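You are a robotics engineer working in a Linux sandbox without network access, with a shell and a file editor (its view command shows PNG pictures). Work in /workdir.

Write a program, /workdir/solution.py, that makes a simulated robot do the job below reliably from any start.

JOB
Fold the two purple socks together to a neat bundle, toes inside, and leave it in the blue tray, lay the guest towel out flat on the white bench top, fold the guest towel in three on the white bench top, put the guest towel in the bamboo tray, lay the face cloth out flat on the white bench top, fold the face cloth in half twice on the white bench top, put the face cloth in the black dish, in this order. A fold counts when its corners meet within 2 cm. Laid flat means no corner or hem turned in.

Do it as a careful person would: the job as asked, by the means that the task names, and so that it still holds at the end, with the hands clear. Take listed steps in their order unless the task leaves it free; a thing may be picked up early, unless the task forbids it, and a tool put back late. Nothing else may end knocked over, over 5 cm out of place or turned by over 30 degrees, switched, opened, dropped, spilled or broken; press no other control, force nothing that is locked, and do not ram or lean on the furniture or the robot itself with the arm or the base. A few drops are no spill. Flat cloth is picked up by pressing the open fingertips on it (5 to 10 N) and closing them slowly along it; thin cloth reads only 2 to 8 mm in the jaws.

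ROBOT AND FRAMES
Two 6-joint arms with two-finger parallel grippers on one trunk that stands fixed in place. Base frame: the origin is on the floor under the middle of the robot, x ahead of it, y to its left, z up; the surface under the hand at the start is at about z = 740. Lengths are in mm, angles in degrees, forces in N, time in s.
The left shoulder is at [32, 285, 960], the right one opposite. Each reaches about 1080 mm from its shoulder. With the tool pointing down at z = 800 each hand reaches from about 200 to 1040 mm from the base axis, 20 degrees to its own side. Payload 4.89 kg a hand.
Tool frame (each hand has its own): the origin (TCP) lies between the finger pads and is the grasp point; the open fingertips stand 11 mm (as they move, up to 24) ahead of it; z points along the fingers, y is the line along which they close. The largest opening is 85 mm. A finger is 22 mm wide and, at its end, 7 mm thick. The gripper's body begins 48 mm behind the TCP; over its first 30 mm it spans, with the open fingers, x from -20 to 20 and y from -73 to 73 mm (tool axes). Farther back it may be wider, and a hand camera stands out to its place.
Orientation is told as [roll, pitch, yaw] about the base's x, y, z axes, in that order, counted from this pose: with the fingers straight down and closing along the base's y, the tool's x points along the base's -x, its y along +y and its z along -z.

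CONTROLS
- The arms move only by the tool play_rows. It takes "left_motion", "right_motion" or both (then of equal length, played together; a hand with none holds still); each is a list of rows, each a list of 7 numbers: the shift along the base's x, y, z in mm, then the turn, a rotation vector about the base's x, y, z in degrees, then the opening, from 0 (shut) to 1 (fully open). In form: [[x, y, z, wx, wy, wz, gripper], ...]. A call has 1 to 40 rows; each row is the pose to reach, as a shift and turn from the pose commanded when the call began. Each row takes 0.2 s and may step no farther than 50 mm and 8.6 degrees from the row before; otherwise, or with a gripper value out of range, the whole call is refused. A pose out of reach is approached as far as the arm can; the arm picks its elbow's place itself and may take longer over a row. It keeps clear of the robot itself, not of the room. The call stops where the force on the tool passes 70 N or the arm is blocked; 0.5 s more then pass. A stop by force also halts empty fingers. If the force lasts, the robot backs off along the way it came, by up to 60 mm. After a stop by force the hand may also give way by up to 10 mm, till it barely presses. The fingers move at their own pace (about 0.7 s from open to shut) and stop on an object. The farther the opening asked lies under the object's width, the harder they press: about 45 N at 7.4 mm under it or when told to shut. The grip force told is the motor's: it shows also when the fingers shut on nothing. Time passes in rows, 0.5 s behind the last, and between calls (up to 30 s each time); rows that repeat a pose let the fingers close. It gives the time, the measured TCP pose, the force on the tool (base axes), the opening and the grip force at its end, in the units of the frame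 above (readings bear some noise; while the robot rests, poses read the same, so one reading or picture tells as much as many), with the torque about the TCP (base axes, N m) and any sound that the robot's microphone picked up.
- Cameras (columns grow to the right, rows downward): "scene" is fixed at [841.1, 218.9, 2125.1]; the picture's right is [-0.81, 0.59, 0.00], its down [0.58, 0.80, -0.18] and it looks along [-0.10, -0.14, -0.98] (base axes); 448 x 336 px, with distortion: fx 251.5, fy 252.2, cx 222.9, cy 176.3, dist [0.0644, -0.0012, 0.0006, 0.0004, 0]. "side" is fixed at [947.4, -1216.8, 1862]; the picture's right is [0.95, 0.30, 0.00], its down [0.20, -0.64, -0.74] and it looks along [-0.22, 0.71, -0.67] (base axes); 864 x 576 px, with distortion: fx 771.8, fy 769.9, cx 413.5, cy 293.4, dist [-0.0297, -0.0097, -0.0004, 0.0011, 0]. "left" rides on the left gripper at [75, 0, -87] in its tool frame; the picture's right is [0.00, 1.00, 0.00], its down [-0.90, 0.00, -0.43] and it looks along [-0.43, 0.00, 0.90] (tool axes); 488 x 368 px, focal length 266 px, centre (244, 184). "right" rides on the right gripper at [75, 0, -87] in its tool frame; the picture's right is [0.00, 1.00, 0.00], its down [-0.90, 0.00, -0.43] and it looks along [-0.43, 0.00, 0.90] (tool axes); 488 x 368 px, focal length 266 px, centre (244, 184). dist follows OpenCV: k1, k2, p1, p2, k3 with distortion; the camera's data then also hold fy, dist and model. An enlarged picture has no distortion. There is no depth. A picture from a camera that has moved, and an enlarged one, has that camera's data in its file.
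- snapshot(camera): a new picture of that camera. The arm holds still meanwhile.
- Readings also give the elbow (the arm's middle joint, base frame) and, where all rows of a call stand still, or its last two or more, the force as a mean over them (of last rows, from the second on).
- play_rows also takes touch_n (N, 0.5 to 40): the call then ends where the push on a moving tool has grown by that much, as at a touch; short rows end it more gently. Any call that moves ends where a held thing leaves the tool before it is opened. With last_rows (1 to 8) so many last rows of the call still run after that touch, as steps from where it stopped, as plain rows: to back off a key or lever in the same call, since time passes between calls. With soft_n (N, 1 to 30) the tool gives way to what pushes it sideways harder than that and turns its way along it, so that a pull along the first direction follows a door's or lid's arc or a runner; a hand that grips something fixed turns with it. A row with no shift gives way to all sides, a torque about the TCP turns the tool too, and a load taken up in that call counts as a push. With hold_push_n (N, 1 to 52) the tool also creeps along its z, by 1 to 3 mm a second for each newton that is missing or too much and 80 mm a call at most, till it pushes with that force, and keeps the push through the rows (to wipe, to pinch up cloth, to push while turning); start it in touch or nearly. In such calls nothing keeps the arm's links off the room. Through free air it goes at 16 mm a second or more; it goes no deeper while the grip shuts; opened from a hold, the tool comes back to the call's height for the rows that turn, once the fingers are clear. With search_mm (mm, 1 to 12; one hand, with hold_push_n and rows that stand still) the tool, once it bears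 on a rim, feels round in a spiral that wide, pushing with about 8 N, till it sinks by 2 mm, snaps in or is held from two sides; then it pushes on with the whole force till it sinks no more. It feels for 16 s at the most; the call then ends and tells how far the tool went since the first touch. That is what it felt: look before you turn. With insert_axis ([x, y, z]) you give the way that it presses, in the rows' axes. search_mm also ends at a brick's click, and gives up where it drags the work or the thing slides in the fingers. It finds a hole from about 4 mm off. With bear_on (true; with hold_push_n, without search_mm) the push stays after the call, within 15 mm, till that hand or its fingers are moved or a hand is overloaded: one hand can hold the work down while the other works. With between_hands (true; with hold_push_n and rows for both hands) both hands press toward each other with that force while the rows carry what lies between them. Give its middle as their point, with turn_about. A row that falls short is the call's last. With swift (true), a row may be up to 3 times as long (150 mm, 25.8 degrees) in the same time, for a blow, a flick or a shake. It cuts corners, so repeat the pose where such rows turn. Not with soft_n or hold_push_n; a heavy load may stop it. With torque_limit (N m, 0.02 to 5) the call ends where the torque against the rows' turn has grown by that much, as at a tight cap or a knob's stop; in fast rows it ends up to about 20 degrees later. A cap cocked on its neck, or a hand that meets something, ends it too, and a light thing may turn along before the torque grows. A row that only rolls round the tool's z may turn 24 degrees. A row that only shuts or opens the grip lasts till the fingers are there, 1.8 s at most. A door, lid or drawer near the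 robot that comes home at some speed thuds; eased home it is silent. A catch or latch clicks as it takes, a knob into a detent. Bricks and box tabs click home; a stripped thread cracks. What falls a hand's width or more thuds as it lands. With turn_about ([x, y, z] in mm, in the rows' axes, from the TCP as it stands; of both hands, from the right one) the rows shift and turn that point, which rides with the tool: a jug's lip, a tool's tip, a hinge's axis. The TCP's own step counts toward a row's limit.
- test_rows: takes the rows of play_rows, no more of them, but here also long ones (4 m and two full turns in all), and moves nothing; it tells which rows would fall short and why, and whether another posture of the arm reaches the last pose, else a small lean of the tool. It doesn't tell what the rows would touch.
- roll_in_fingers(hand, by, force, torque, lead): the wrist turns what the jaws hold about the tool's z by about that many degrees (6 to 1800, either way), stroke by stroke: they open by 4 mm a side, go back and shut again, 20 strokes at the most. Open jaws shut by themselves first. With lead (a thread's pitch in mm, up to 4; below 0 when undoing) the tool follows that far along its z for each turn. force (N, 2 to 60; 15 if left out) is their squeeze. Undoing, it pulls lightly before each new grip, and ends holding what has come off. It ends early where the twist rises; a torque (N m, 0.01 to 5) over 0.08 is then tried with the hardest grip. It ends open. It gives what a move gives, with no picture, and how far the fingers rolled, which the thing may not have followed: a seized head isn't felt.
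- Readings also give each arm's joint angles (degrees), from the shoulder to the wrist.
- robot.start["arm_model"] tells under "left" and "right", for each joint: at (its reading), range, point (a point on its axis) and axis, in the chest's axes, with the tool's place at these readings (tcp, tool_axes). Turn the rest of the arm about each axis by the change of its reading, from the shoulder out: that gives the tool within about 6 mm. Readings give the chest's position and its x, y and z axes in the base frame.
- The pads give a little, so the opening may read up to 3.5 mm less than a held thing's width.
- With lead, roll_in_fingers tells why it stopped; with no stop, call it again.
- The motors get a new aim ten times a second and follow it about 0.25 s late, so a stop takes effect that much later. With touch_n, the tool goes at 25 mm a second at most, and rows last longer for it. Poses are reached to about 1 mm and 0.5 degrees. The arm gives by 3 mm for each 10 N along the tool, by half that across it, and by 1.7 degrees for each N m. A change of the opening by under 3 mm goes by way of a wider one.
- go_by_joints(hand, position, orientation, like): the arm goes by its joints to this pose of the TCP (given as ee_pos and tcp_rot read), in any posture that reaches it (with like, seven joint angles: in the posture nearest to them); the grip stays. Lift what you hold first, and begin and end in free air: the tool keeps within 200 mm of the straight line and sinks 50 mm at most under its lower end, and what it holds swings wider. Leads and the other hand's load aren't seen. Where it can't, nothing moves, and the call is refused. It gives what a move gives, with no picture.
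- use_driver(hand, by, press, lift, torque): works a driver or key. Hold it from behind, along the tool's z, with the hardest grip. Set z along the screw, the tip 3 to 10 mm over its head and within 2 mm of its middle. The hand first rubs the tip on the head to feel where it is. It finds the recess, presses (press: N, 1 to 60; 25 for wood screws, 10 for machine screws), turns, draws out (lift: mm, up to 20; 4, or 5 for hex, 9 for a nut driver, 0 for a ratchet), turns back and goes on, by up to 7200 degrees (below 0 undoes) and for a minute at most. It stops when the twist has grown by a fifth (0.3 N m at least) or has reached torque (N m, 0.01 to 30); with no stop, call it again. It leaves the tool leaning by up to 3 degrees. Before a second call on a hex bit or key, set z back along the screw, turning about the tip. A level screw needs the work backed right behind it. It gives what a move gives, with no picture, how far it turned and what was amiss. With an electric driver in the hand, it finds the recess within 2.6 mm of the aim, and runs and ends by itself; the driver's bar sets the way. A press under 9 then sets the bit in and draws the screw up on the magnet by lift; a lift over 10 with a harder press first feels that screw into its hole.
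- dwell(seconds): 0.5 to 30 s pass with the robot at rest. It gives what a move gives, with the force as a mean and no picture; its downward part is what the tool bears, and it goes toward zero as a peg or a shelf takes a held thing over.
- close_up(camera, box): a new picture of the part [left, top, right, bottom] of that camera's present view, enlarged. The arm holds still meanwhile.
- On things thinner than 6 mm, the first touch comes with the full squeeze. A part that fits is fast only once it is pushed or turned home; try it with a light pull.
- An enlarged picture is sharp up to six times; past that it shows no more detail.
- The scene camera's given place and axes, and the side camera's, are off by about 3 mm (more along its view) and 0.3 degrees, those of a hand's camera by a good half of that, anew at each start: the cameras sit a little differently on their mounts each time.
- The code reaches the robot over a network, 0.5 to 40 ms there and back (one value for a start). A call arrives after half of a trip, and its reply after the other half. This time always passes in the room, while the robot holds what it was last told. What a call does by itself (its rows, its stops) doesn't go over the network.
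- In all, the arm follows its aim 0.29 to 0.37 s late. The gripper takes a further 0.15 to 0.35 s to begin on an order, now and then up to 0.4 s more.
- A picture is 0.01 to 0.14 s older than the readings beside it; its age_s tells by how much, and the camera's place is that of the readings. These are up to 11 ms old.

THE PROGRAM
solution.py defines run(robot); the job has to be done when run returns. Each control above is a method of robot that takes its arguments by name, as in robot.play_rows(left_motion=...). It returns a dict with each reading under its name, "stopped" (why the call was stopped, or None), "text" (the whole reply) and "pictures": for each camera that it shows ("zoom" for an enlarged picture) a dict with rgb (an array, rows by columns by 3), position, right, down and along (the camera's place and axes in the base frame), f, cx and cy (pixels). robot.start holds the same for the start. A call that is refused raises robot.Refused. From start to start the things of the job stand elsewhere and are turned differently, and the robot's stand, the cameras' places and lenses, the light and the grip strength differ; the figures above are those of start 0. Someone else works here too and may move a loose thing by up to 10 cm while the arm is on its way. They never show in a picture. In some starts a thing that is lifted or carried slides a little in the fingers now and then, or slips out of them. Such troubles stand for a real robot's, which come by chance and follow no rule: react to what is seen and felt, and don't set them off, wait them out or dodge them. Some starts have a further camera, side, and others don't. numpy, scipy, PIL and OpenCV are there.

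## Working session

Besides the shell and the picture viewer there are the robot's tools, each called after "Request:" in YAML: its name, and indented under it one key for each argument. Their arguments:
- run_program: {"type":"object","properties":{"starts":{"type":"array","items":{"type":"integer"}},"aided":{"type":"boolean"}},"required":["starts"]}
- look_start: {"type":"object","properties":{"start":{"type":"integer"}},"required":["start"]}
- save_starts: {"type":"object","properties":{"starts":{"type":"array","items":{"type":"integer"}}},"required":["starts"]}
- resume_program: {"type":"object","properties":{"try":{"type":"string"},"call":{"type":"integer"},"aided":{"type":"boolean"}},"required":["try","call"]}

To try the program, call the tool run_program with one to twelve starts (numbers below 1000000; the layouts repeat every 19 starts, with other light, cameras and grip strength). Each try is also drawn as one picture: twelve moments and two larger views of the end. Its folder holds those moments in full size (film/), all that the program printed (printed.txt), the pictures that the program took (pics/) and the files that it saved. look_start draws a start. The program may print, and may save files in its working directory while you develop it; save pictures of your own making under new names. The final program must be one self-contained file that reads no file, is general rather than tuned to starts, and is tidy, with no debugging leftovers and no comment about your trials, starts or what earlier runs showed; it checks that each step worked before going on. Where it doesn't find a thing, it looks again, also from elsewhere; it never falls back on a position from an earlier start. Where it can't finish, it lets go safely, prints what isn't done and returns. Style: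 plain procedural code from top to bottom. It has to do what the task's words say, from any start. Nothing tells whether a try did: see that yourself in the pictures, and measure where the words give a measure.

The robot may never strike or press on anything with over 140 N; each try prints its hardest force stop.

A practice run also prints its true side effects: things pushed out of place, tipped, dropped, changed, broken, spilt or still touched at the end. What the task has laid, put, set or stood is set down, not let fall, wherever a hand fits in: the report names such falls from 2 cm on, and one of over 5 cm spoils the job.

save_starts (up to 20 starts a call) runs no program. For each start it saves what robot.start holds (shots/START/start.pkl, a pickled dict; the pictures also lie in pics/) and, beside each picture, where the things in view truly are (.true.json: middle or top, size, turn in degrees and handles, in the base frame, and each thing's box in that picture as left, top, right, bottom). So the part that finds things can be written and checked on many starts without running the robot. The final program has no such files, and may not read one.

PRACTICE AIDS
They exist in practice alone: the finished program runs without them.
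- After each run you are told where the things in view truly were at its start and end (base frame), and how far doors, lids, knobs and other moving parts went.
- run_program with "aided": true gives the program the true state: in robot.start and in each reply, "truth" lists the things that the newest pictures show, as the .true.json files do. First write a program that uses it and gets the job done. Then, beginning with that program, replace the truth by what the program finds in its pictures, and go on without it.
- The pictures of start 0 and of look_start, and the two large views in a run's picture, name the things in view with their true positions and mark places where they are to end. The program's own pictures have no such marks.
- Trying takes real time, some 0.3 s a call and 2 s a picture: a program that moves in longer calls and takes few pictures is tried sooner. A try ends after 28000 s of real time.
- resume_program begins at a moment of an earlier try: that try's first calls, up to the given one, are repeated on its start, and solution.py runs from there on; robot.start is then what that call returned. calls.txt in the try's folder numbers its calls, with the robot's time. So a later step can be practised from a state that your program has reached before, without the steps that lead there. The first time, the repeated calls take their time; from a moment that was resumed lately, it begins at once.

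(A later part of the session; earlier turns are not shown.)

```bash
cd /workdir; ls; ls runs; wc -l src/*.py; cat src/core.py src/see.py
```

```text
build.py
kin.py
mont.py
pics
runs
shots
solution.py
src
start0
tools.py
tri.py
v
002_start0
003_start0
003_start2
003_start3
003_start6
004_start12
004_start17
004_start2
004_start3
004_start4
004_start7
005_start0
005_start11
005_start13
005_start16
005_start3
005_start6
005_start7
005_start8
  183 src/core.py
   51 src/core0.py
   48 src/dev.py
   75 src/e1.py
   24 src/e2.py
  162 src/flat.py
   49 src/grip.py
  128 src/see.py
  720 total
import time  #D
import cv2
import numpy as np
from scipy.ndimage import gaussian_filter1d
from scipy.spatial.transform import Rotation

HANDS = ('left', 'right')
SIDE = {'left': 1, 'right': -1}
OTHER = {'left': 'right', 'right': 'left'}
DOWN = np.diag([-1.0, 1.0, -1.0])
MAP_X, MAP_Y, MAP_SHAPE = 450, -650, (800, 1350)
# Hue range and least saturation, after white balance on the bench top.
COLOURS = {'sock': (255, 325, 0.17), 'towel': (150, 200, 0.2), 'cloth': (37.5, 60, 0.35),
           'blue tray': (203, 235, 0.35), 'bamboo tray': (24, 38, 0.35), 'basket': (12, 37, 0.22)}
SIZES = {'towel': (300, 500), 'cloth': (300, 300)}
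S = {}


# ---------------------------------------------------------------- geometry

def vec(*a):
    return np.hstack(a).astype(float)


def unit(v):
    v = np.asarray(v, float)
    return v / max(np.linalg.norm(v), 1e-9)


def norm(v):
    return float(np.linalg.norm(v))


def heading(v):
    return float(np.degrees(np.arctan2(v[1], v[0])))


def toward(angle):
    return np.array([np.cos(np.radians(angle)), np.sin(np.radians(angle))])


def wrap(angle, period=360):
    return (angle + period / 2) % period - period / 2


def perp(v):
    return np.array([-v[1], v[0]])


# ---------------------------------------------------------------- arms
# A pose is [x, y, z, yaw, lean x, lean y, opening in mm]. The lean is the way
# the fingers point off the vertical, in degrees.

def axes(pose):
    lean = Rotation.from_rotvec([pose[5], -pose[4], 0], degrees=True)
    return (lean * Rotation.from_euler('z', pose[3], degrees=True)).as_matrix() @ DOWN


def keep(reply):
    S['reply'] = reply
    if reply.get('truth'): S['truth'] = reply['truth']  #D
    return reply


def here(hand):
    reply = S['reply']
    turn = Rotation.from_euler('xyz', reply[hand + '_tcp_rot'], degrees=True)
    z = turn.apply([0, 0, -1])
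    lean = unit(z[:2]) * np.degrees(np.arccos(np.clip(-z[2], -1, 1)))
    yaw = heading((Rotation.from_rotvec([-lean[1], lean[0], 0], degrees=True) * turn).apply([1, 0, 0]))
    joints = reply[hand + '_joint angles']
    near = SIDE[hand] * (joints[6] - joints[0])
    return vec(reply[hand + '_ee_pos'], near + wrap(yaw - near), lean, S['opening'][hand])


def arm_plane(hand, pose):
    """Heading of the arm's plane, and how far the arm is stretched, at a pose."""
    z = axes(pose)[:, 2]
    wrist = pose[:3] - 242 * z - S['shoulder'][hand]
    angle = heading(wrist) + SIDE[hand] * np.degrees(np.arcsin(134 / max(norm(wrist[:2]), 140)))
    across = vec(perp(toward(angle)), 0)
    wrist = wrist - across * (wrist @ across) - 100 * unit(np.cross(z, across))
    return angle, norm(wrist)


def in_reach(hand, pose, stretch=795):
    """The pose, leaning outward as much as the arm needs to get there."""
    pose = np.array(pose, float)
    outward = unit(pose[:2] - S['shoulder'][hand][:2])
    for _ in range(80):
        if arm_plane(hand, pose)[1] <= stretch:
            break
        pose[4:6] += outward
    return pose


def pose_of(hand, xy=None, z=None, yaw=None, lean=None, opening=None, base=None):
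    pose = here(hand) if base is None else np.array(base, float)
    for where, value in ((slice(0, 2), xy), (2, z), (3, yaw), (slice(4, 6), lean), (6, opening)):
        if value is not None:
            pose[where] = value
    return pose


def play(ways, step=48, **options):
    """Move through waypoints; ways maps each hand to an equally long list of poses."""
    base = {h: here(h) for h in ways}
    last, rows = dict(base), []
    for i in range(len(next(iter(ways.values())))):
        goal = {h: np.array(ways[h][i], float) for h in ways}
        stride = step[i] if isinstance(step, (list, tuple)) else step
        turn = 23 if options.get('swift') else 8
        count = max(int(np.ceil(max(norm(goal[h][:3] - last[h][:3]) / stride,
                                    norm(goal[h][3:6] - last[h][3:6]) / turn, 1))) for h in ways)
        for k in range(1, count + 1):
            rows.append({h: last[h] + (goal[h] - last[h]) * k / count for h in ways})
        last = goal
    while rows:
        motion, part = {h + '_motion': [] for h in ways}, []
        for row in rows[:40]:
            turns = {h: Rotation.from_matrix(axes(row[h]) @ axes(base[h]).T).as_rotvec(degrees=True) for h in ways}
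            if part and max(map(norm, turns.values())) > 150:
                break
            part.append(row)
            for h in ways:
                opening = np.clip(row[h][6] / 85, 0, 1)
                motion[h + '_motion'].append(vec(row[h][:3] - base[h][:3], turns[h], opening).tolist())
        reply = keep(S['robot'].play_rows(**motion, **options))
        base, rows = part[-1], rows[len(part):]
        for h in ways:
            S['opening'][h] = base[h][6]
        if reply['stopped']:
            if not options.get('touch_n') or 'as much as' not in reply['stopped']: log('   STOP', reply['stopped'])  #D
            return False
    return True


def move(hand, step=48, **change):
    return play({hand: [in_reach(hand, pose_of(hand, **change))]}, step)


def force(hand):
    reply = S['reply']
    return np.array(reply.get(hand + '_mean force', reply[hand + '_wrist_force']), float)


def width(hand):
    return S['reply'][hand + '_width']


def tip_length(opening):
    return 24 - 57 * (1 - np.sqrt(1 - (opening / 114 - 0.087) ** 2))


def tip_offset(pose):
    """From the TCP to the middle between the fingertips, at the height of their lowest edge."""
    frame = axes(pose)
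    offset = frame[:, 2] * tip_length(pose[6])
    offset[2] -= 9 * abs(frame[2, 0]) + (pose[6] / 2 + 5) * abs(frame[2, 1])
    return offset


def tip_pose(xy, z, yaw, lean, opening):
    pose = vec(xy, z, yaw, lean, opening)
    pose[:3] -= tip_offset(pose)
    return pose


def tip_of(hand):
    pose = here(hand)
    return pose[:3] + tip_offset(pose)


def begin(robot):
    S['robot'] = robot
    keep(robot.start)
    S['t0'] = time.time()  #D
    S['opening'] = {h: 0.0 if robot.start[h + '_grasp_force'] > 10 else robot.start[h + '_width'] for h in HANDS}
    S['shoulder'] = {h: vec(60, 420 * SIDE[h], 960) for h in HANDS}
    S['top'] = 740.0
    S['white'] = {}


# ---------------------------------------------------------------- pictures

def project(picture, points):
    d = np.asarray(points, float) - picture['position']
    depth = np.maximum(d @ picture['along'], 1e-3)
    x, y = np.clip(d @ picture['right'] / depth, -9, 9), np.clip(d @ picture['down'] / depth, -9, 9)
    return np.stack([picture['cx'] + picture['f'] * x, picture['cy'] + picture['f'] * y], -1) - 0.5


def balance(picture, hand):
    """Scale a picture's colours so that the bench top is white."""
    rgb = picture['rgb'].astype(np.float32)
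    if hand not in S['white']:
        pixels = rgb.reshape(-1, 3)
        grey = pixels.min(1)
        S['white'][hand] = np.median(pixels[grey > np.percentile(grey, 88)], 0)
    picture['image'] = rgb / S['white'][hand]
    return picture


def photo(hand, low=None, high=None, tag='p'):
    """A picture of the hand's camera: the whole view, or enlarged to the box between two points."""
    if low is None:
        reply = S['robot'].snapshot(camera=hand)
        picture = reply['pictures'][hand]
    else:
        pose = here(hand)
        frame = axes(pose)
        camera = {'position': pose[:3] + frame @ [75, 0, -87], 'right': frame[:, 1], 'down': frame @ [-0.903, 0, -0.43],
                  'along': frame @ [-0.43, 0, 0.903], 'f': 266, 'cx': 244, 'cy': 184}
        uv = project(camera, [[x, y, z] for x in (low[0], high[0]) for y in (low[1], high[1]) for z in (low[2], high[2])])
        full = np.array([488, 368])
        size = full * np.clip(np.max(np.ptp(uv, axis=0) / full), 0.2, 1)
        corner = np.clip((uv.min(0) + uv.max(0) - size) / 2, 0, full - size)
        reply = S['robot'].close_up(camera=hand, box=[int(v) for v in (*corner, *(corner + size))])
        picture = reply['pictures']['zoom']
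    if reply.get('truth'): S['truth'] = reply['truth']  #D
    keep_picture(tag, dict(picture, white=S['white'].get(hand, np.zeros(3))))  #D
    return balance(dict(picture), hand)


def top_view(picture, height=2):
    """The picture as a map of a level plane: one pixel a mm, rows along x, columns along y."""
    plane = np.array([[0, 1, MAP_X], [1, 0, MAP_Y], [0, 0, S['top'] + height]], float)
    plane[:, 2] -= picture['position']
    lens = np.array([[picture['f'], 0, picture['cx'] - 0.5], [0, picture['f'], picture['cy'] - 0.5], [0, 0, 1]])
    warp = lens @ np.array([picture['right'], picture['down'], picture['along']]) @ plane
    view = cv2.warpPerspective(picture['image'], warp, MAP_SHAPE[::-1], flags=cv2.INTER_LINEAR | cv2.WARP_INVERSE_MAP)
    rows, columns = np.ogrid[:MAP_SHAPE[0], :MAP_SHAPE[1]]
    view[warp[2, 0] * columns + warp[2, 1] * rows + warp[2, 2] <= 0] = 0
    return view


def colour_mask(image, kind, least=None):
    hsv = cv2.cvtColor(cv2.GaussianBlur(image, (0, 0), 0.8), cv2.COLOR_RGB2HSV)
    low, high, saturation = COLOURS[kind]
    return (hsv[..., 0] > low) & (hsv[..., 0] < high) & (hsv[..., 1] > (least or saturation)) & (hsv[..., 2] > 0.09)


def disc(radius):
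    return cv2.getStructuringElement(cv2.MORPH_ELLIPSE, (2 * radius + 1,) * 2)


def blobs(mask, least=300):
    """The connected parts of a mask, without specks and holes, largest first."""
    mask = cv2.morphologyEx(mask.astype(np.uint8), cv2.MORPH_CLOSE, disc(1))
    mask = cv2.morphologyEx(mask, cv2.MORPH_OPEN, disc(1))
    contours = cv2.findContours(mask, cv2.RETR_EXTERNAL, cv2.CHAIN_APPROX_NONE)[0]
    contours = sorted((c for c in contours if cv2.contourArea(c) >= least), key=cv2.contourArea, reverse=True)
    return [cv2.drawContours(np.zeros_like(mask), [c], 0, 1, -1).astype(bool) for c in contours]


def points_of(mask):
    return np.argwhere(mask) + vec(MAP_X, MAP_Y)


def cells(points):
    index = np.clip(np.round(np.asarray(points) - [MAP_X, MAP_Y]).astype(int), 0, np.array(MAP_SHAPE) - 1)
    return index[..., 0], index[..., 1]


def outline(mask):
    """The mask's border as points 1 mm apart, running anticlockwise."""
    contour = max(cv2.findContours(mask.astype(np.uint8), cv2.RETR_EXTERNAL, cv2.CHAIN_APPROX_NONE)[0], key=len)
    line = gaussian_filter1d(contour[:, 0, ::-1] + vec(MAP_X, MAP_Y), 1.5, axis=0, mode='wrap')
    if np.sum(line[:, 0] * np.roll(line[:, 1], -1) - line[:, 1] * np.roll(line[:, 0], -1)) < 0:
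        line = line[::-1]
    line = np.vstack([line, line[:1]])
    run = vec(0, np.cumsum(np.linalg.norm(np.diff(line, axis=0), axis=1)))
    return np.stack([np.interp(np.arange(int(run[-1])), run, line[:, k]) for k in (0, 1)], 1)


def turning(line, span=20):
    """By how many degrees the outline turns outward at each point."""
    before, after = line - np.roll(line, span, 0), np.roll(line, -span, 0) - line
    return wrap(np.degrees(np.arctan2(after[:, 1], after[:, 0]) - np.arctan2(before[:, 1], before[:, 0])))


def inward_at(line, index, span=28):
    chord = line[(index + span) % len(line)] - line[index - span]
    return unit(perp(chord))


def sharpest_near(line, index, reach=12):
    near = np.arange(index - reach, index + reach + 1) % len(line)
    return int(near[np.argmax(turning(line, 10)[near])])


def box_of(mask):
    """Middle, side lengths (along x, along y) and small turn of the rectangle round a mask."""
    middle, size, angle = cv2.minAreaRect(outline(mask).astype(np.float32))
    if abs(wrap(angle, 180)) > 45:
        size = size[::-1]
    return {'middle': vec(middle), 'size': vec(size), 'turn': wrap(angle, 90)}


def view_pose(hand, xy, height):
    """A pose from which the hand's camera looks down on a point."""
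    xy = vec(min(xy[0] + 60 - 0.3 * height, 860), xy[1])
    return in_reach(hand, vec(xy, S['top'] + height, 0, 0, 0, 85))


def see(hand, xy, radius, height=2, tag='see'):
    radius = np.broadcast_to(radius, 2)
    picture = photo(hand, vec(xy - radius, S['top']), vec(xy + radius, S['top'] + 20), tag)
    return top_view(picture, height)
```

```bash
cd /workdir; cat src/grip.py src/flat.py src/dev.py src/e2.py; cat build.py mont.py tools.py
```

```text
# ---------------------------------------------------------------- gripping cloth

def raised(pose, by):
    return pose + vec(0, 0, by, 0, 0, 0, 0)


def rest_pose(hand):
    return vec(640, 290 * SIDE[hand], S['top'] + 260, 0, 0, 0, 85)


def pinch(goals, opening=36, height=2, press=2.3):
    """Press the open fingertips on the cloth and close them; goals maps each hand to (xy, yaw)."""
    poses = {}
    for hand, (xy, yaw) in goals.items():
        lean = np.zeros(2)
        for _ in range(3):
            lean = in_reach(hand, tip_pose(xy, S['top'] + height + 20, yaw, lean, opening), 803)[4:6]
        poses[hand] = tip_pose(xy, S['top'] + height, yaw, lean, opening)
    play({h: [in_reach(h, raised(p, 70), 803), raised(p, 7)] for h, p in poses.items()})
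    ways = {}
    for hand, pose in poses.items():
        play({hand: [raised(pose, -height - 8)]}, step=6, touch_n=3)
        now, tip = here(hand), tip_of(hand)
        log('touch', hand, tip, force(hand)[2])  #D
        z = tip[2] - press + 0.3 * (force(hand)[2] - 2)
        ways[hand] = [tip_pose(tip[:2], z + 0.01 * k, now[3], now[4:6], opening * part)
                      for k, part in enumerate((1, 0.75, 0.5, 0.25, 0, 0, 0))]
    play(ways)
    for h in poses: log('pinch', h, here(h), force(h)[2], 'w', width(h))  #D
    return all(holds(h) for h in goals)


def holds(hand):
    return S['opening'][hand] == 0 and width(hand) > 1.2


def corner_grip(hand, tip, inward, opening=36):
    """Place and yaw for pinching a corner so that its tip ends between the jaws."""
    return tip + inward * (opening / 2 - 2), float(np.clip(wrap(heading(inward) + 90 * SIDE[hand]), -165, 165))


def let_go(hands, opening=36, rise=60):
    ways = {}
    for hand in hands:
        pose = pose_of(hand, opening=opening)
        ways[hand] = [pose, raised(pose, 0.1), raised(pose, 0.2), raised(pose, 0.3), in_reach(hand, raised(pose, rise), 803)]
    play(ways)


# ---------------------------------------------------------------- laying a cloth out flat

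def take_from_basket(kind):
    hand, basket = 'right', S['basket']
    play({hand: [view_pose(hand, basket['middle'], 300)], 'left': [rest_pose('left')]})
    view = see(hand, basket['middle'], 190, 25, 'basket')
    mine = blobs(colour_mask(view, kind), 2000)[0]
    others = np.zeros_like(mine)
    for other in SIZES:
        if other != kind:
            others |= colour_mask(view, other, 0.45)
    free = cv2.distanceTransform((~others).astype(np.uint8), cv2.DIST_L2, 5)
    line = outline(mine)
    along = toward(basket['turn'])
    inside = np.min(basket['size'] / 2 - np.abs((line - basket['middle']) @ np.array([along, perp(along)]).T), axis=1)
    score = np.minimum(turning(line), 100) - 3 * np.maximum(0, 60 - inside) - 3 * np.maximum(0, 40 - free[cells(line)])
    index = int(np.argmax(score))
    xy = line[index] + inward_at(line, index) * 20
    yaw = wrap(heading(inward_at(line, index)) + 90, 180)
    log('basket grip', xy, yaw)  #D
    play({hand: [in_reach(hand, vec(xy, S['top'] + 150, yaw, 0, 0, 36))]})
    return pinch({hand: (xy, yaw)}, height=25)


def hang(hand, kind):
    """Lift the cloth till it hangs free over the bench; how far it hangs below the fingertips."""
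    side, watcher = SIDE[hand], OTHER[hand]
    middle, top = S['middle'], S['top']
    high = top + norm(SIZES[kind]) + 35
    now = here(hand)
    spot = vec(middle[0], middle[1] + side * 50)
    watch = vec(middle[0] - 110, middle[1] - side * 260, top + 230, 70 * side, 10, 30 * side, 85)
    play({hand: [in_reach(hand, pose_of(hand, z=max(now[2], top + 330))),
                 in_reach(hand, vec(spot, high, 0, 25, -side * 30, 0))],
          watcher: [rest_pose(watcher), watch]})
    keep(S['robot'].dwell(seconds=0.5))
    picture = photo(watcher, tag='hang')
    grip = tip_of(hand)
    drops = np.arange(0, grip[2] - top, 4.0)
    across = vec(perp(unit(grip[:2] - picture['position'][:2])), 0)
    grid = grip + np.multiply.outer(drops, [0, 0, -1])[:, None] + np.multiply.outer(np.arange(-140, 141, 4.0), across)
    uv = project(picture, grid).astype(np.float32)
    sheet = cv2.remap(picture['image'], uv[..., 0], uv[..., 1], cv2.INTER_LINEAR)
    parts = blobs(colour_mask(sheet, kind, 0.56 if kind == 'cloth' else 0.3), 25)
    if not parts:
        return 0
    return float(drops[np.nonzero(parts[0].any(1))[0].max()])


def trail_tip(hand, kind, length):
    """Lower the hanging cloth so that its lowest corner trails on the bench; that corner's outline."""
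    side, watcher = SIDE[hand], OTHER[hand]
    middle, top = S['middle'], S['top']
    lean = vec(15, -side * 30)
    way = [in_reach(hand, tip_pose(middle + [0, side * y], top + max(length + z, 40), 0, lean, 0))
           for y, z in ((-110, 25), (-20, -45), (150, -145))]
    spot = middle + [0, -side * 50]
    play({hand: way, watcher: [rest_pose(watcher)] * 2 + [view_pose(watcher, spot + [0, -side * 70], 200)]}, step=[48, 32, 32])
    view = see(watcher, spot, 170, 4, 'tip')
    parts = blobs(colour_mask(view, kind), 1000)
    if not parts:
        return None
    line = outline(parts[0])
    away = line - tip_of(hand)[:2]
    far = np.linalg.norm(away, axis=1) * (away[:, 1] * side < -30)
    return line, sharpest_near(line, int(np.argmax(far)))


def spread(kind, length):
    """Both hands hold the cloth far apart: pull it out between them and trail it on the bench."""
    middle, top = S['middle'], S['top']
    drop = 0.85 * SIZES[kind][0]
    half = length / 2 - 25

    def pose(hand, x, half, z):
        return in_reach(hand, vec(middle[0] + x, middle[1] + SIDE[hand] * half, top + z, 0, 0, -SIDE[hand] * 15, 0))

    play({h: [in_reach(h, pose_of(h, z=max(here(h)[2], top + 200))), pose(h, -110, half, drop + 70)] for h in HANDS}, step=40)
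    stretch(50)
    half = (here('left')[1] - here('right')[1]) / 2
    overview('span', 'side', hi=(900, 260, 1100))  #D
    play({h: [pose(h, -110, half, drop + 35), pose(h, -20, half, drop - 45), pose(h, 150, half, 100)] for h in HANDS}, step=32)


def stretch(most):
    """Pull the hands apart till the cloth between them is taut; the distance between the grips."""
    ways = {h: [here(h) + vec(0, SIDE[h] * most / 2, 0, 0, 0, 0, 0)] for h in HANDS}
    taut = not play(ways, step=4, touch_n=2.5)
    log('stretch', taut, norm(tip_of('left') - tip_of('right')), force('left'), force('right'), width('left'), width('right'))  #D
    return norm(tip_of('left') - tip_of('right')) if taut else None


def take_neighbour(keeper, kind):
    """One hand keeps its corner of the spread cloth, the other takes the next corner along the short hem."""
    hand = OTHER[keeper]
    held, far_end = tip_of(keeper)[:2], tip_of(hand)[:2]
    along = unit(far_end - held)
    down = in_reach(hand, tip_pose(vec(far_end[0], S['middle'][1] + SIDE[hand] * 150), S['top'] + 30, 0, (0, 0), 0))
    play({hand: [pose_of(hand, xy=down[:2]), down]}, step=40)
    let_go([hand], 50, 100)
    guess = held + along * 170 - [230, 0]
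    play({hand: [view_pose(hand, guess + [0, SIDE[hand] * 40], 270)]})
    view = see(hand, guess + [50, 0], 230, 4, 'apex')
    line = outline(blobs(colour_mask(view, kind), 1000)[0])
    run, out = (line - held) @ along, np.abs((line - held) @ perp(along))
    out[(run > 265) | (line[:, 0] > held[0])] = 0
    index = sharpest_near(line, int(np.argmax(out)))
    log('apex', line[index], norm(line[index] - held), turning(line)[index])  #D
    return pinch({hand: corner_grip(hand, line[index], inward_at(line, index))})


def lay_down(kind):
    """Both hands hold the ends of a short hem: let the cloth hang, then draw it onto the bench."""
    wide, long = SIZES[kind]
    top, front, y = S['top'], S['front'], S['middle'][1]

    def pose(hand, x, half, z, stretch=795):
        lean = np.zeros(2)
        for _ in range(3):
            lean = in_reach(hand, tip_pose(vec(x, y + SIDE[hand] * half), top + z, -45 * SIDE[hand], lean, 0), stretch)[4:6]
        return tip_pose(vec(x, y + SIDE[hand] * half), top + z, -45 * SIDE[hand], lean, 0)

    half = wide / 2 - 45
    play({h: [in_reach(h, pose_of(h, z=top + 250)), pose(h, front + 40, half, long + 20), pose(h, front - 60, half, long + 20)]
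          for h in HANDS}, step=40)
    span = stretch(110)
    overview('hold', 'side', lo=(480, -260, 740), hi=(900, 260, 1300))  #D
    if span is None:
        return False
    half = span / 2 - 3
    end = front + long
    play({h: [pose(h, front - 60, half, 200), pose(h, front + 120, half, 90), pose(h, end - 60, half, 30, 808), pose(h, end, half, 6, 808)]
          for h in HANDS}, step=[45, 35, 35, 20])
    log('laid', tip_of('left'), tip_of('right'), here('left'))  #D
    overview('laid')  #D
    let_go(HANDS)
    return True


def unfold(kind):
    hand = 'right'
    diagonal = norm(SIZES[kind])
    for turn in range(4):
        length = hang(hand, kind)
        log('length', length, diagonal)  #D
        line, index = trail_tip(hand, kind, length)
        other = OTHER[hand]
        cornered = length > diagonal - 70
        if cornered and kind == 'cloth':
            axis = unit(line[index] - tip_of(hand)[:2])
            index = max(((index + k) % len(line) for k in (-80, 80)), key=lambda i: abs((line[i] - line[index]) @ perp(axis)))
            length -= 55
        log('tip', line[index], turning(line)[index])  #D
        pinch({other: corner_grip(other, line[index], inward_at(line, index))})
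        if cornered:
            spread(kind, length)
            take_neighbour(hand, kind)
            return lay_down(kind)
        let_go([hand], 60, 30)
        hand = other



IDS = __IDS__
def start_id():
    p = S['robot'].start['left_ee_pos']
    return IDS.get(f'{p[0]:.0f},{p[1]:.0f}', -1)

def log(*a):
    def f(x):
        if isinstance(x, np.ndarray): return str(np.round(x, 1).tolist())
        if isinstance(x, (float, np.floating)): return f'{x:.1f}'
        if isinstance(x, (list, tuple)): return '[' + ', '.join(map(f, x)) + ']'
        if isinstance(x, dict): return '{' + ', '.join(f'{k}: {f(v)}' for k, v in x.items()) + '}'
        return str(x)
    with open('log.txt', 'a') as o:
        o.write(f"{S['reply']['time_s']:.0f}s/{time.time() - S['t0']:.0f}: " + ' '.join(map(f, a)) + '\n')

def true(name):
    t = S.get('truth', [])
    return [x for x in t if x['name'] == name]

def keep_picture(tag, picture):
    import pickle
    S['n'] = S.get('n', 0) + 1
    name = f"k{S['n']:03d}_{tag}"
    cv2.imwrite(name + '.png', picture['rgb'][..., ::-1])
    import json
    json.dump({'cam': {k: np.asarray(v).tolist() for k, v in picture.items() if k != 'rgb'}, 'truth': S.get('truth'), 't': S['reply']['time_s'],
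               'hands': {h: here(h).tolist() for h in HANDS}}, open(name + '.json', 'w'))
    return picture

def overview(tag, cam='side', lo=(560, -260, 740), hi=(1120, 260, 800)):
    if cam not in S:
        S[cam] = S['robot'].start.get('pictures', {}).get(cam) or S['robot'].snapshot(camera=cam)['pictures'][cam]
    c = S[cam]
    uv = project(c, [[x, y, z] for x in (lo[0], hi[0]) for y in (lo[1], hi[1]) for z in (lo[2], hi[2])])
    H, W = c['rgb'].shape[:2]
    return keep_picture(tag, S['robot'].close_up(camera=cam, box=[int(v) for v in (*np.maximum(uv.min(0), 0), *np.minimum(uv.max(0), [W, H]))])['pictures']['zoom'])

def near_view(tag, p, r=70, cam='side'):
    return overview(tag, cam, (p[0] - r, p[1] - r, 740), (p[0] + r, p[1] + r, 740 + r))

def dump_socks():
    for s in sorted(true('purple sock'), key=lambda s: s['centre'][0]):
        c = np.array(s['corners']); ends = c[np.argsort(-c[:, 1])[:2]].mean(0); m = np.array(s['centre'])
        p = (ends + unit(m - ends) * 50)[:2]
        pinch({'left': (p, 0)})
        play({'left': [in_reach('left', q) for q in (vec(p, 1000, 0, 0, 0, 0), vec(716, 520, 1130, 0, 0, 25, 0), vec(716, 520, 830, 0, 0, 25, 0), vec(716, 520, 830, 0, 0, 25, 50), vec(750, 300, 900, 0, 0, 0, 50))]})

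def survey():
    S['middle'] = vec(760, 10); S['front'] = 583
    play({'left': [vec(680, 150, 1050, 0, 0, 0, 85)], 'right': [vec(720, -280, 1050, 0, 0, 0, 85)]})
    photo('left', tag='survey')
    photo('right', tag='survey')
    play({'left': [vec(700, 400, 1050, 0, 0, 15, 85)], 'right': [vec(780, -380, 1050, 0, 0, 0, 85)]})
    photo('left', tag='trays'); photo('right', tag='basket')
    b = true('brown laundry basket')[0]
    S['basket'] = {'middle': vec(b['centre'][:2]), 'size': vec(335, 300), 'turn': b['yaw'] + 90}
    play({'right': [vec(640, -40, 1150, 0, 0, 0, 85)]})
    see('right', vec(800, 0), 240, tag='socks')
    play({'right': [rest_pose('right')]})
    log(S['basket'], S['white'])

def run(robot):
    begin(robot)
    kind = ['towel', 'cloth'][start_id() % 2]
    survey()
    dump_socks()
    take_from_basket(kind)
    unfold(kind)
    play({'left': [vec(600, 10, 1200, 0, 0, 0, 85)], 'right': [rest_pose('right')]})
    see('left', vec(850, 10), (290, 220), tag='flat')
    log(true('guest towel' if kind == 'towel' else 'face cloth'))
import sys,pickle
ids={}
for s in range(19):
    p=pickle.load(open(f'/workdir/shots/{s}/start.pkl','rb'))['left_ee_pos'];ids[f'{p[0]:.0f},{p[1]:.0f}']=s
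t=''.join(open(f'/workdir/src/{n}.py').read() for n in sys.argv[1:]).replace('__IDS__',repr(ids))
compile(t,'s','exec');open('/workdir/solution.py','w').write(t)
import sys,cv2,numpy as np
def mont(files,out,cols=4,w=None,labels=None):
    ims=[cv2.imread(f) if isinstance(f,str) else f for f in files]
    if w is None: w=ims[0].shape[1]
    h=int(ims[0].shape[0]*w/ims[0].shape[1])
    o=[]
    for i,m in enumerate(ims):
        m=cv2.resize(m,(w,h),interpolation=cv2.INTER_AREA if m.shape[1]>w else cv2.INTER_CUBIC)
        t=labels[i] if labels else (files[i].split('/')[-1][:-4] if isinstance(files[i],str) else str(i))
        cv2.putText(m,t,(3,14),0,0.45,(0,0,0),3);cv2.putText(m,t,(3,14),0,0.45,(255,255,255),1)
        o.append(m)
    while len(o)%cols:o.append(np.zeros_like(o[0]))
    cv2.imwrite(out,np.vstack([np.hstack(o[i:i+cols]) for i in range(0,len(o),cols)]))
if __name__=='__main__':
    mont(sys.argv[4:],sys.argv[1],int(sys.argv[2]),int(sys.argv[3]))
import json,glob,pickle,cv2,numpy as np
from mont import mont
def load(f):
    f=f[:-4] if f.endswith('.png') else f
    j=json.load(open(f+'.json'));c=j.get('cam',j)
    c={k:(np.array(v) if isinstance(v,list) else v) for k,v in c.items()}
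    c['rgb']=np.ascontiguousarray(cv2.imread(f+'.png')[...,::-1]);c['meta']=j
    return c
def start(s): return pickle.load(open(f'/workdir/shots/{s}/start.pkl','rb'))
def truth(s):
    o={}
    for f in glob.glob(f'/workdir/shots/{s}/pics/*.true.json'):
        for t in json.load(open(f))['things']: o[(t['name'],str(t.get('centre')))]=t
    return list(o.values())
```

```bash
cd /workdir; for s in 0 8 7 13 3; do echo == $s; ls runs/005_start$s | tr '\n' ' '; echo; cut -c1-200 runs/005_start$s/log.txt | head -40; done
```

```text
== 0
calls.txt film film.png k001_survey.json k001_survey.png k002_survey.json k002_survey.png k003_trays.json k003_trays.png k004_basket.json k004_basket.png k005_socks.json k005_socks.png k006_basket.json k006_basket.png k007_hang.json k007_hang.png k008_tip.json k008_tip.png log.txt pics printed.txt solution.py 
10s/18: {middle: [771.0, -367.0], size: [335.0, 300.0], turn: 0.0} {left: [180.0, 164.0, 141.0], right: [176.0, 164.0, 144.0]}
14s/33: touch left [653.5, 121.1, 742.9] 2.4
18s/58: pinch left [654.1, 120.6, 766.3, 0.1, 0.1, -0.2, 0.0] 4.6 w 3.2
30s/125: touch left [933.4, 108.4, 743.0] 1.5
38s/179: pinch left [932.1, 108.5, 767.2, 0.0, 4.8, -1.4, 0.0] 6.0 w 2.8
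47s/243: basket grip [706.4, -337.9] 12.8
52s/260: touch right [706.3, -338.2, 759.1] 1.9
69s/378: pinch right [705.3, -338.6, 780.6, 12.7, -0.0, 0.2, 0.0] 0.5 w 0.2
75s/395: length 476.0 583.1
== 8
calls.txt film film.png k001_survey.json k001_survey.png k002_survey.json k002_survey.png k003_trays.json k003_trays.png k004_basket.json k004_basket.png k005_socks.json k005_socks.png k006_basket.json k006_basket.png k007_hang.json k007_hang.png k008_tip.json k008_tip.png k009_hang.json k009_hang.png k010_tip.json k010_tip.png k011_hang.json k011_hang.png k012_tip.json k012_tip.png k013_hang.json k013_hang.png k014_tip.json k014_tip.png k015_flat.json k015_flat.png log.txt pics printed.txt solution.py 
8s/17: {middle: [865.0, -385.0], size: [335.0, 300.0], turn: -5.0} {left: [211.0, 197.0, 169.0], right: [208.0, 191.0, 161.0]}
12s/29: touch left [734.1, 151.7, 743.1] 2.1
15s/63: pinch left [735.3, 151.0, 766.5, 0.1, 0.4, 0.1, 0.0] 4.3 w 3.5
26s/164: touch left [915.3, 117.6, 743.2] 1.0
34s/228: pinch left [915.5, 116.6, 766.4, -0.1, 0.2, 0.2, 0.0] 5.3 w 5.3
43s/320: basket grip [802.4, -354.9] 9.3
48s/339: touch right [803.7, -354.0, 760.5] 2.3
51s/363: pinch right [803.6, -353.6, 782.7, 9.3, 0.4, 0.2, 0.0] 1.2 w 3.9
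56s/396: length 420.0 583.1
61s/427: tip [705.2, 88.1] 87.5
64s/443: touch left [704.7, 71.1, 746.6] 2.9
67s/474: pinch left [704.7, 72.2, 770.8, -10.3, 0.3, -0.3, 0.0] 6.4 w 6.0
74s/540: length 440.0 583.1
79s/574: tip [739.1, -102.3] 32.8
82s/595: touch right [746.7, -88.2, 747.4] 2.0
86s/614: pinch right [746.1, -87.8, 771.6, -23.6, 0.4, 0.0, 0.0] 6.9 w 5.6
93s/666: length 440.0 583.1
98s/684: tip [730.1, 90.5] 72.8
101s/706: touch left [736.9, 75.2, 743.6] 3.0
109s/740: pinch left [737.6, 74.4, 767.7, 22.3, 0.2, 0.2, 0.0] 5.2 w 0.0
113s/755:    STOP stopped in row 3 (left hand): the held thing left the tool; the commanded pose is now the measured one
114s/758: length 32.0 583.1
118s/771: tip [822.4, -226.1] 58.4
121s/779: touch right [817.5, -215.0, 763.6] 3.3
142s/826: pinch right [816.7, -214.9, 786.6, 37.6, 1.5, 0.3, 0.0] 5.6 w 45.8
148s/839: [{name: guest towel, centre: [760.0, -87.0, 755.0], corners: [[821.0, -212.0, 743.0], [852.0, 37.0, 751.0], [731.0, 100.0, 747.0], [686.0, -196.0, 754.0]], top_z: 804.0}]
== 7
calls.txt film film.png k001_survey.json k001_survey.png k002_survey.json k002_survey.png k003_trays.json k003_trays.png k004_basket.json k004_basket.png k005_socks.json k005_socks.png k006_basket.json k006_basket.png k007_hang.json k007_hang.png k008_tip.json k008_tip.png k009_hang.json k009_hang.png k010_tip.json k010_tip.png k011_hang.json k011_hang.png k012_tip.json k012_tip.png k013_span.json k013_span.png k014_apex.json k014_apex.png k015_hold.json k015_hold.png k016_flat.json k016_flat.png log.txt pics printed.txt solution.py 
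11s/22: {middle: [895.0, -366.0], size: [335.0, 300.0], turn: -7.0} {left: [226.0, 212.0, 181.0], right: [159.0, 179.0, 171.0]}
15s/36: touch left [722.5, 138.0, 743.1] 0.9
19s/69: pinch left [722.1, 138.0, 766.3, 0.1, 0.3, 0.1, 0.0] 6.8 w 3.3
29s/132: touch left [861.1, 143.5, 742.9] 1.1
32s/162: pinch left [861.5, 143.3, 766.5, -0.2, 0.4, 0.1, 0.0] 3.8 w 3.6
42s/230: basket grip [933.2, -300.3] 70.1
47s/249: touch right [934.6, -298.0, 753.5] 1.5
50s/268: pinch right [933.1, -298.1, 776.3, 70.1, -0.3, -0.1, 0.0] 2.7 w 4.4
56s/310: length 288.0 424.3
62s/340: tip [639.7, 12.9] 57.0
66s/367: touch left [654.1, 4.2, 747.2] 3.4
70s/389: pinch left [654.1, 6.3, 770.4, 59.5, 0.2, -0.3, 0.0] 4.8 w 4.4
77s/432: length 288.0 424.3
82s/460: tip [770.6, -37.3] 81.2
85s/475: touch right [767.0, -23.1, 746.4] 1.5
88s/496: pinch right [767.4, -22.5, 769.6, 13.8, -0.2, 0.3, 0.0] 4.2 w 2.7
96s/543: length 356.0 424.3
101s/570: tip [840.2, 66.0] 28.4
104s/589: touch left [829.3, 54.5, 744.2] 1.9
108s/608: pinch left [830.3, 54.3, 767.2, -45.3, -0.3, -0.3, 0.0] 6.3 w 6.3
114s/662: stretch False 288.8 [-0.2, 0.1, 0.1] [-1.3, 0.0, -0.4] 5.2 2.1
124s/738: apex [766.3, 22.4] 213.1 77.5
129s/758: touch left [783.6, 19.8, 743.9] 1.5
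132s/794: pinch left [783.6, 20.6, 767.0, 91.3, 0.4, 0.0, 0.0] 5.8 w 4.4
135s/810:    STOP stopped in row 12 (right hand): the held thing left the tool; the commanded pose is now the measured one
139s/821: stretch False 297.7 [-0.6, -0.4, -0.2] [-1.1, -0.7, 0.1] 3.6 0.0
142s/838: [{name: face cloth, centre: [726.0, 62.0, 758.0], corners: [[712.0, -37.0, 749.0], [809.0, 69.0, 743.0], [759.0, 153.0, 745.0], [644.0, 49.0, 744.0]], top_z: 795.0}]
== 13
calls.txt film film.png k001_survey.json k001_survey.png k002_survey.json k002_survey.png k003_trays.json k003_trays.png k004_basket.json k004_basket.png k005_socks.json k005_socks.png k006_basket.json k006_basket.png k007_hang.json k007_hang.png k008_tip.json k008_tip.png k009_hang.json k009_hang.png k010_tip.json k010_tip.png k011_hang.json k011_hang.png k012_tip.json k012_tip.png k013_hang.json k013_hang.png k014_tip.json k014_tip.png k015_span.json k015_span.png k016_apex.json k016_apex.png k017_hold.json k017_hold.png k018_flat.json k018_flat.png log.txt pics printed.txt solution.py 
8s/17: {middle: [818.0, -371.0], size: [335.0, 300.0], turn: -2.0} {left: [155.0, 142.0, 119.0], right: [208.0, 187.0, 159.0]}
12s/28: touch left [725.7, 136.2, 743.0] 1.6
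15s/54: pinch left [725.1, 135.5, 766.5, 0.2, -0.1, -0.2, 0.0] 4.2 w 3.9
25s/134: touch left [919.7, 145.3, 742.9] 1.8
28s/163: pinch left [920.3, 144.6, 766.7, -0.0, 0.1, -0.1, 0.0] 4.1 w 3.3
37s/235: basket grip [851.8, -300.0] 76.2
43s/252: touch right [853.2, -299.5, 754.0] 1.8
49s/290: pinch right [853.7, -298.5, 776.9, 76.6, 0.1, 0.1, 0.0] 2.9 w 4.1
54s/326: length 300.0 424.3
59s/351: tip [744.5, 50.3] 78.9
62s/364: touch left [741.7, 35.7, 746.9] 2.4
70s/406: pinch left [739.7, 35.8, 769.4, -11.0, 0.3, -0.3, 0.0] 5.2 w 0.1
77s/431: length 0 424.3
82s/441: tip [730.2, -221.4] 67.5
84s/450:    STOP stopped in row 7 (right hand): the force on the tool passed its limit at 70 N (the readings are from after the stop); the commanded pose is now the measured one
85s/458: touch right [741.6, -210.3, 787.0] 2.7
89s/480: pinch right [742.0, -209.9, 810.6, -34.3, -0.0, 0.5, 0.0] 6.0 w 31.9
92s/497:    STOP stopped in row 3 (right hand): the held thing left the tool; the commanded pose is now the measured one
93s/503: length 80.0 424.3
98s/518: tip [747.1, 65.6] 75.8
101s/534: touch left [744.7, 49.5, 747.0] 2.3
109s/584: pinch left [744.4, 48.4, 769.7, -11.4, -0.0, -0.2, 0.0] 5.1 w 0.0
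116s/616: length 432.0 424.3
121s/633: tip [809.5, -202.0] 39.1
124s/648: touch right [800.3, -186.0, 749.1] 2.2
127s/665: pinch right [801.0, -186.2, 772.5, 29.4, -0.0, 0.1, 0.0] 4.8 w 4.9
132s/686: stretch False 365.3 [-0.4, -0.1, 0.1] [0.2, 0.6, -0.9] 0.0 4.4
141s/739: apex [884.5, -72.0] 265.9 33.5
148s/762: touch right [881.4, -86.6, 752.3] 4.5
152s/778: pinch right [881.7, -86.7, 775.8, 165.1, 0.1, -0.0, 0.0] 6.0 w 8.2
161s/812: stretch False 319.3 [0.2, -0.4, -0.3] [-1.1, 0.2, -0.1] 0.0 6.0
164s/823: [{name: face cloth, centre: [517.0, -174.0, 17.0], corners: [[517.0, -278.0, 3.0], [620.0, -185.0, 17.0], [551.0, -41.0, 5.0], [444.0, -137.0, 12.0]], top_z: 58.0}]
== 3
calls.txt film film.png k001_survey.json k001_survey.png k002_survey.json k002_survey.png k003_trays.json k003_trays.png k004_basket.json k004_basket.png k005_socks.json k005_socks.png k006_basket.json k006_basket.png k007_hang.json k007_hang.png k008_tip.json k008_tip.png k009_hang.json k009_hang.png k010_tip.json k010_tip.png k011_hang.json k011_hang.png k012_tip.json k012_tip.png k013_hang.json k013_hang.png k014_tip.json k014_tip.png k015_flat.json k015_flat.png log.txt pics printed.txt solution.py 
8s/17: {middle: [842.0, -391.0], size: [335.0, 300.0], turn: 0.0} {left: [158.0, 143.0, 121.0], right: [152.0, 136.0, 113.0]}
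12s/30: touch left [658.1, 99.3, 742.9] 2.1
15s/63: pinch left [658.3, 99.2, 766.3, -0.3, 0.2, -0.1, 0.0] 4.2 w 3.7
26s/123: touch left [920.1, 103.6, 742.6] 2.2
30s/152: pinch left [919.1, 104.5, 766.5, 0.1, 1.8, -0.5, 0.0] 7.0 w 3.4
39s/211: basket grip [869.3, -317.9] 77.2
44s/230: touch right [867.9, -319.2, 755.8] 1.5
48s/251: pinch right [867.4, -318.2, 779.0, 77.1, 0.2, -0.0, 0.0] 4.3 w 2.8
53s/290: length 304.0 424.3
58s/316: tip [774.1, 58.9] 59.6
61s/332: touch left [784.1, 44.1, 746.2] 1.9
64s/348: pinch left [784.3, 44.5, 769.0, 24.7, 0.3, -0.5, 0.0] 7.8 w 4.1
71s/391: length 312.0 424.3
77s/421: tip [786.9, -48.4] 78.5
81s/438: touch right [781.4, -33.3, 743.3] 2.2
84s/456: pinch right [780.2, -35.0, 767.2, 24.8, 0.1, 0.2, 0.0] 4.7 w 4.8
92s/507: length 324.0 424.3
96s/543: tip [806.0, 96.4] 76.8
100s/558: touch left [804.4, 81.1, 743.8] 1.5
103s/583: pinch left [804.3, 79.7, 766.9, -12.3, 0.2, -0.1, 0.0] 5.9 w 4.1
110s/630: length 344.0 424.3
116s/660: tip [785.8, -61.6] 76.3
119s/677: touch right [785.1, -46.1, 743.6] 1.9
122s/689: pinch right [785.1, -46.5, 766.9, 3.8, -0.0, 0.1, 0.0] 4.0 w 4.7
127s/716: [{name: face cloth, centre: [769.0, 53.0, 748.0], corners: [[750.0, -131.0, 743.0], [876.0, 111.0, 743.0], [774.0, 220.0, 743.0], [667.0, -13.0, 748.0]], top_z: 763.0}]
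```

```bash
cd /workdir; python mont.py v/a.png 4 400 $(ls runs/005_start0/k*.png | tail -4) $(ls runs/005_start8/k*.png | tail -n +6 | head -8)
```

```text
(no output)
```

View /workdir/v/a.png

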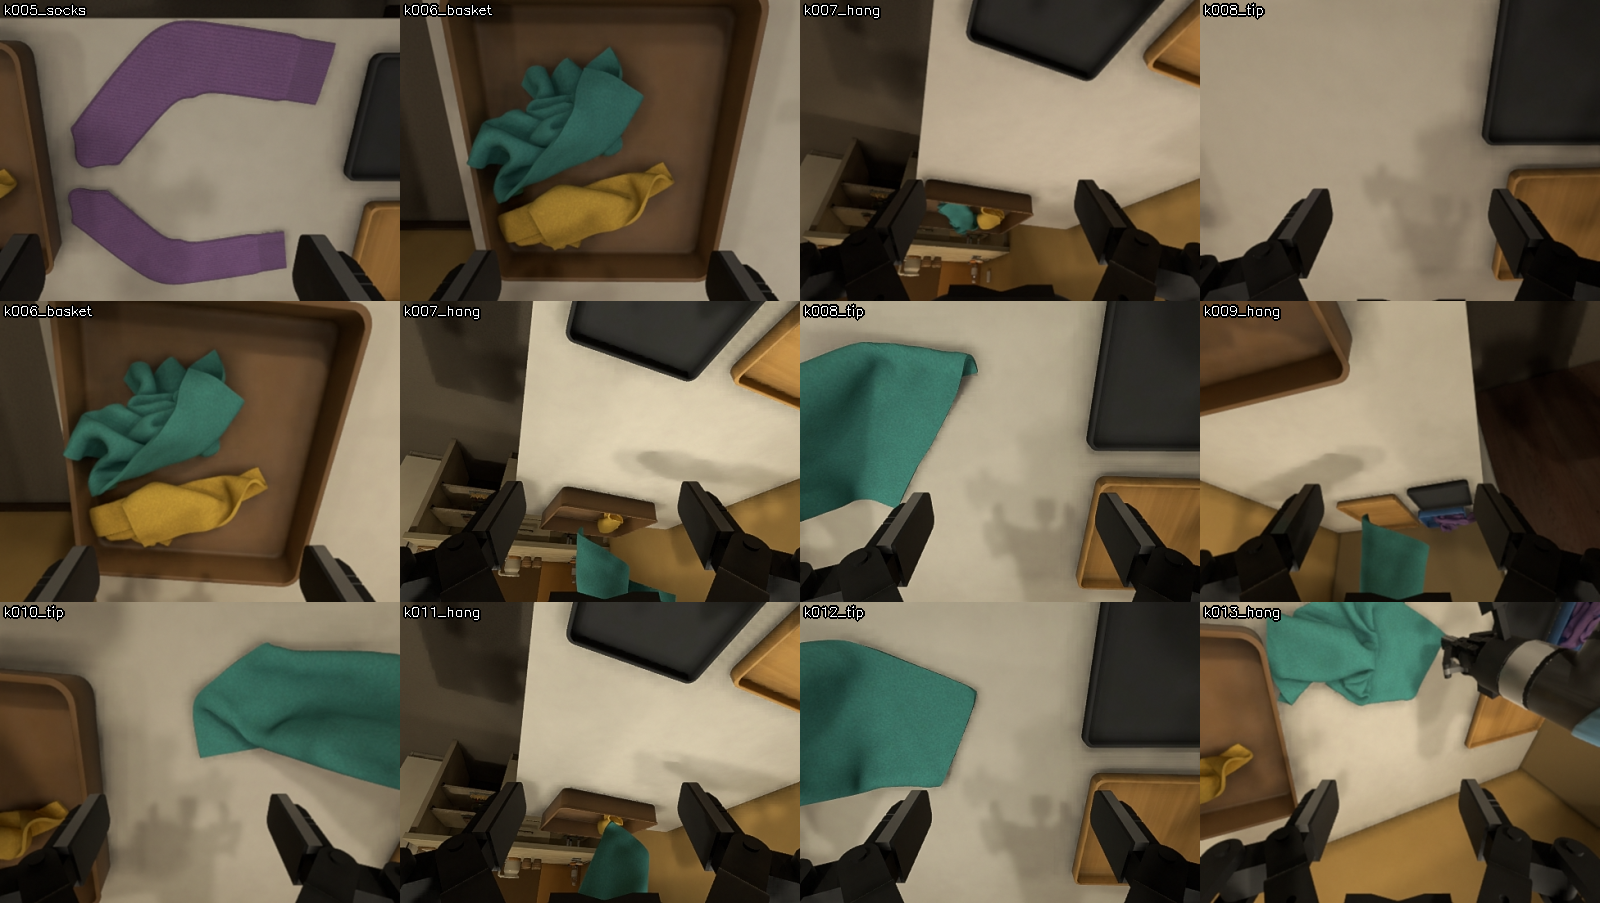

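```bash
cd /workdir; python mont.py v/a.png 5 360 $(ls runs/005_start3/k*.png | tail -10) $(ls runs/005_start7/k*.png | tail -10)
```

```text
(no output)
```

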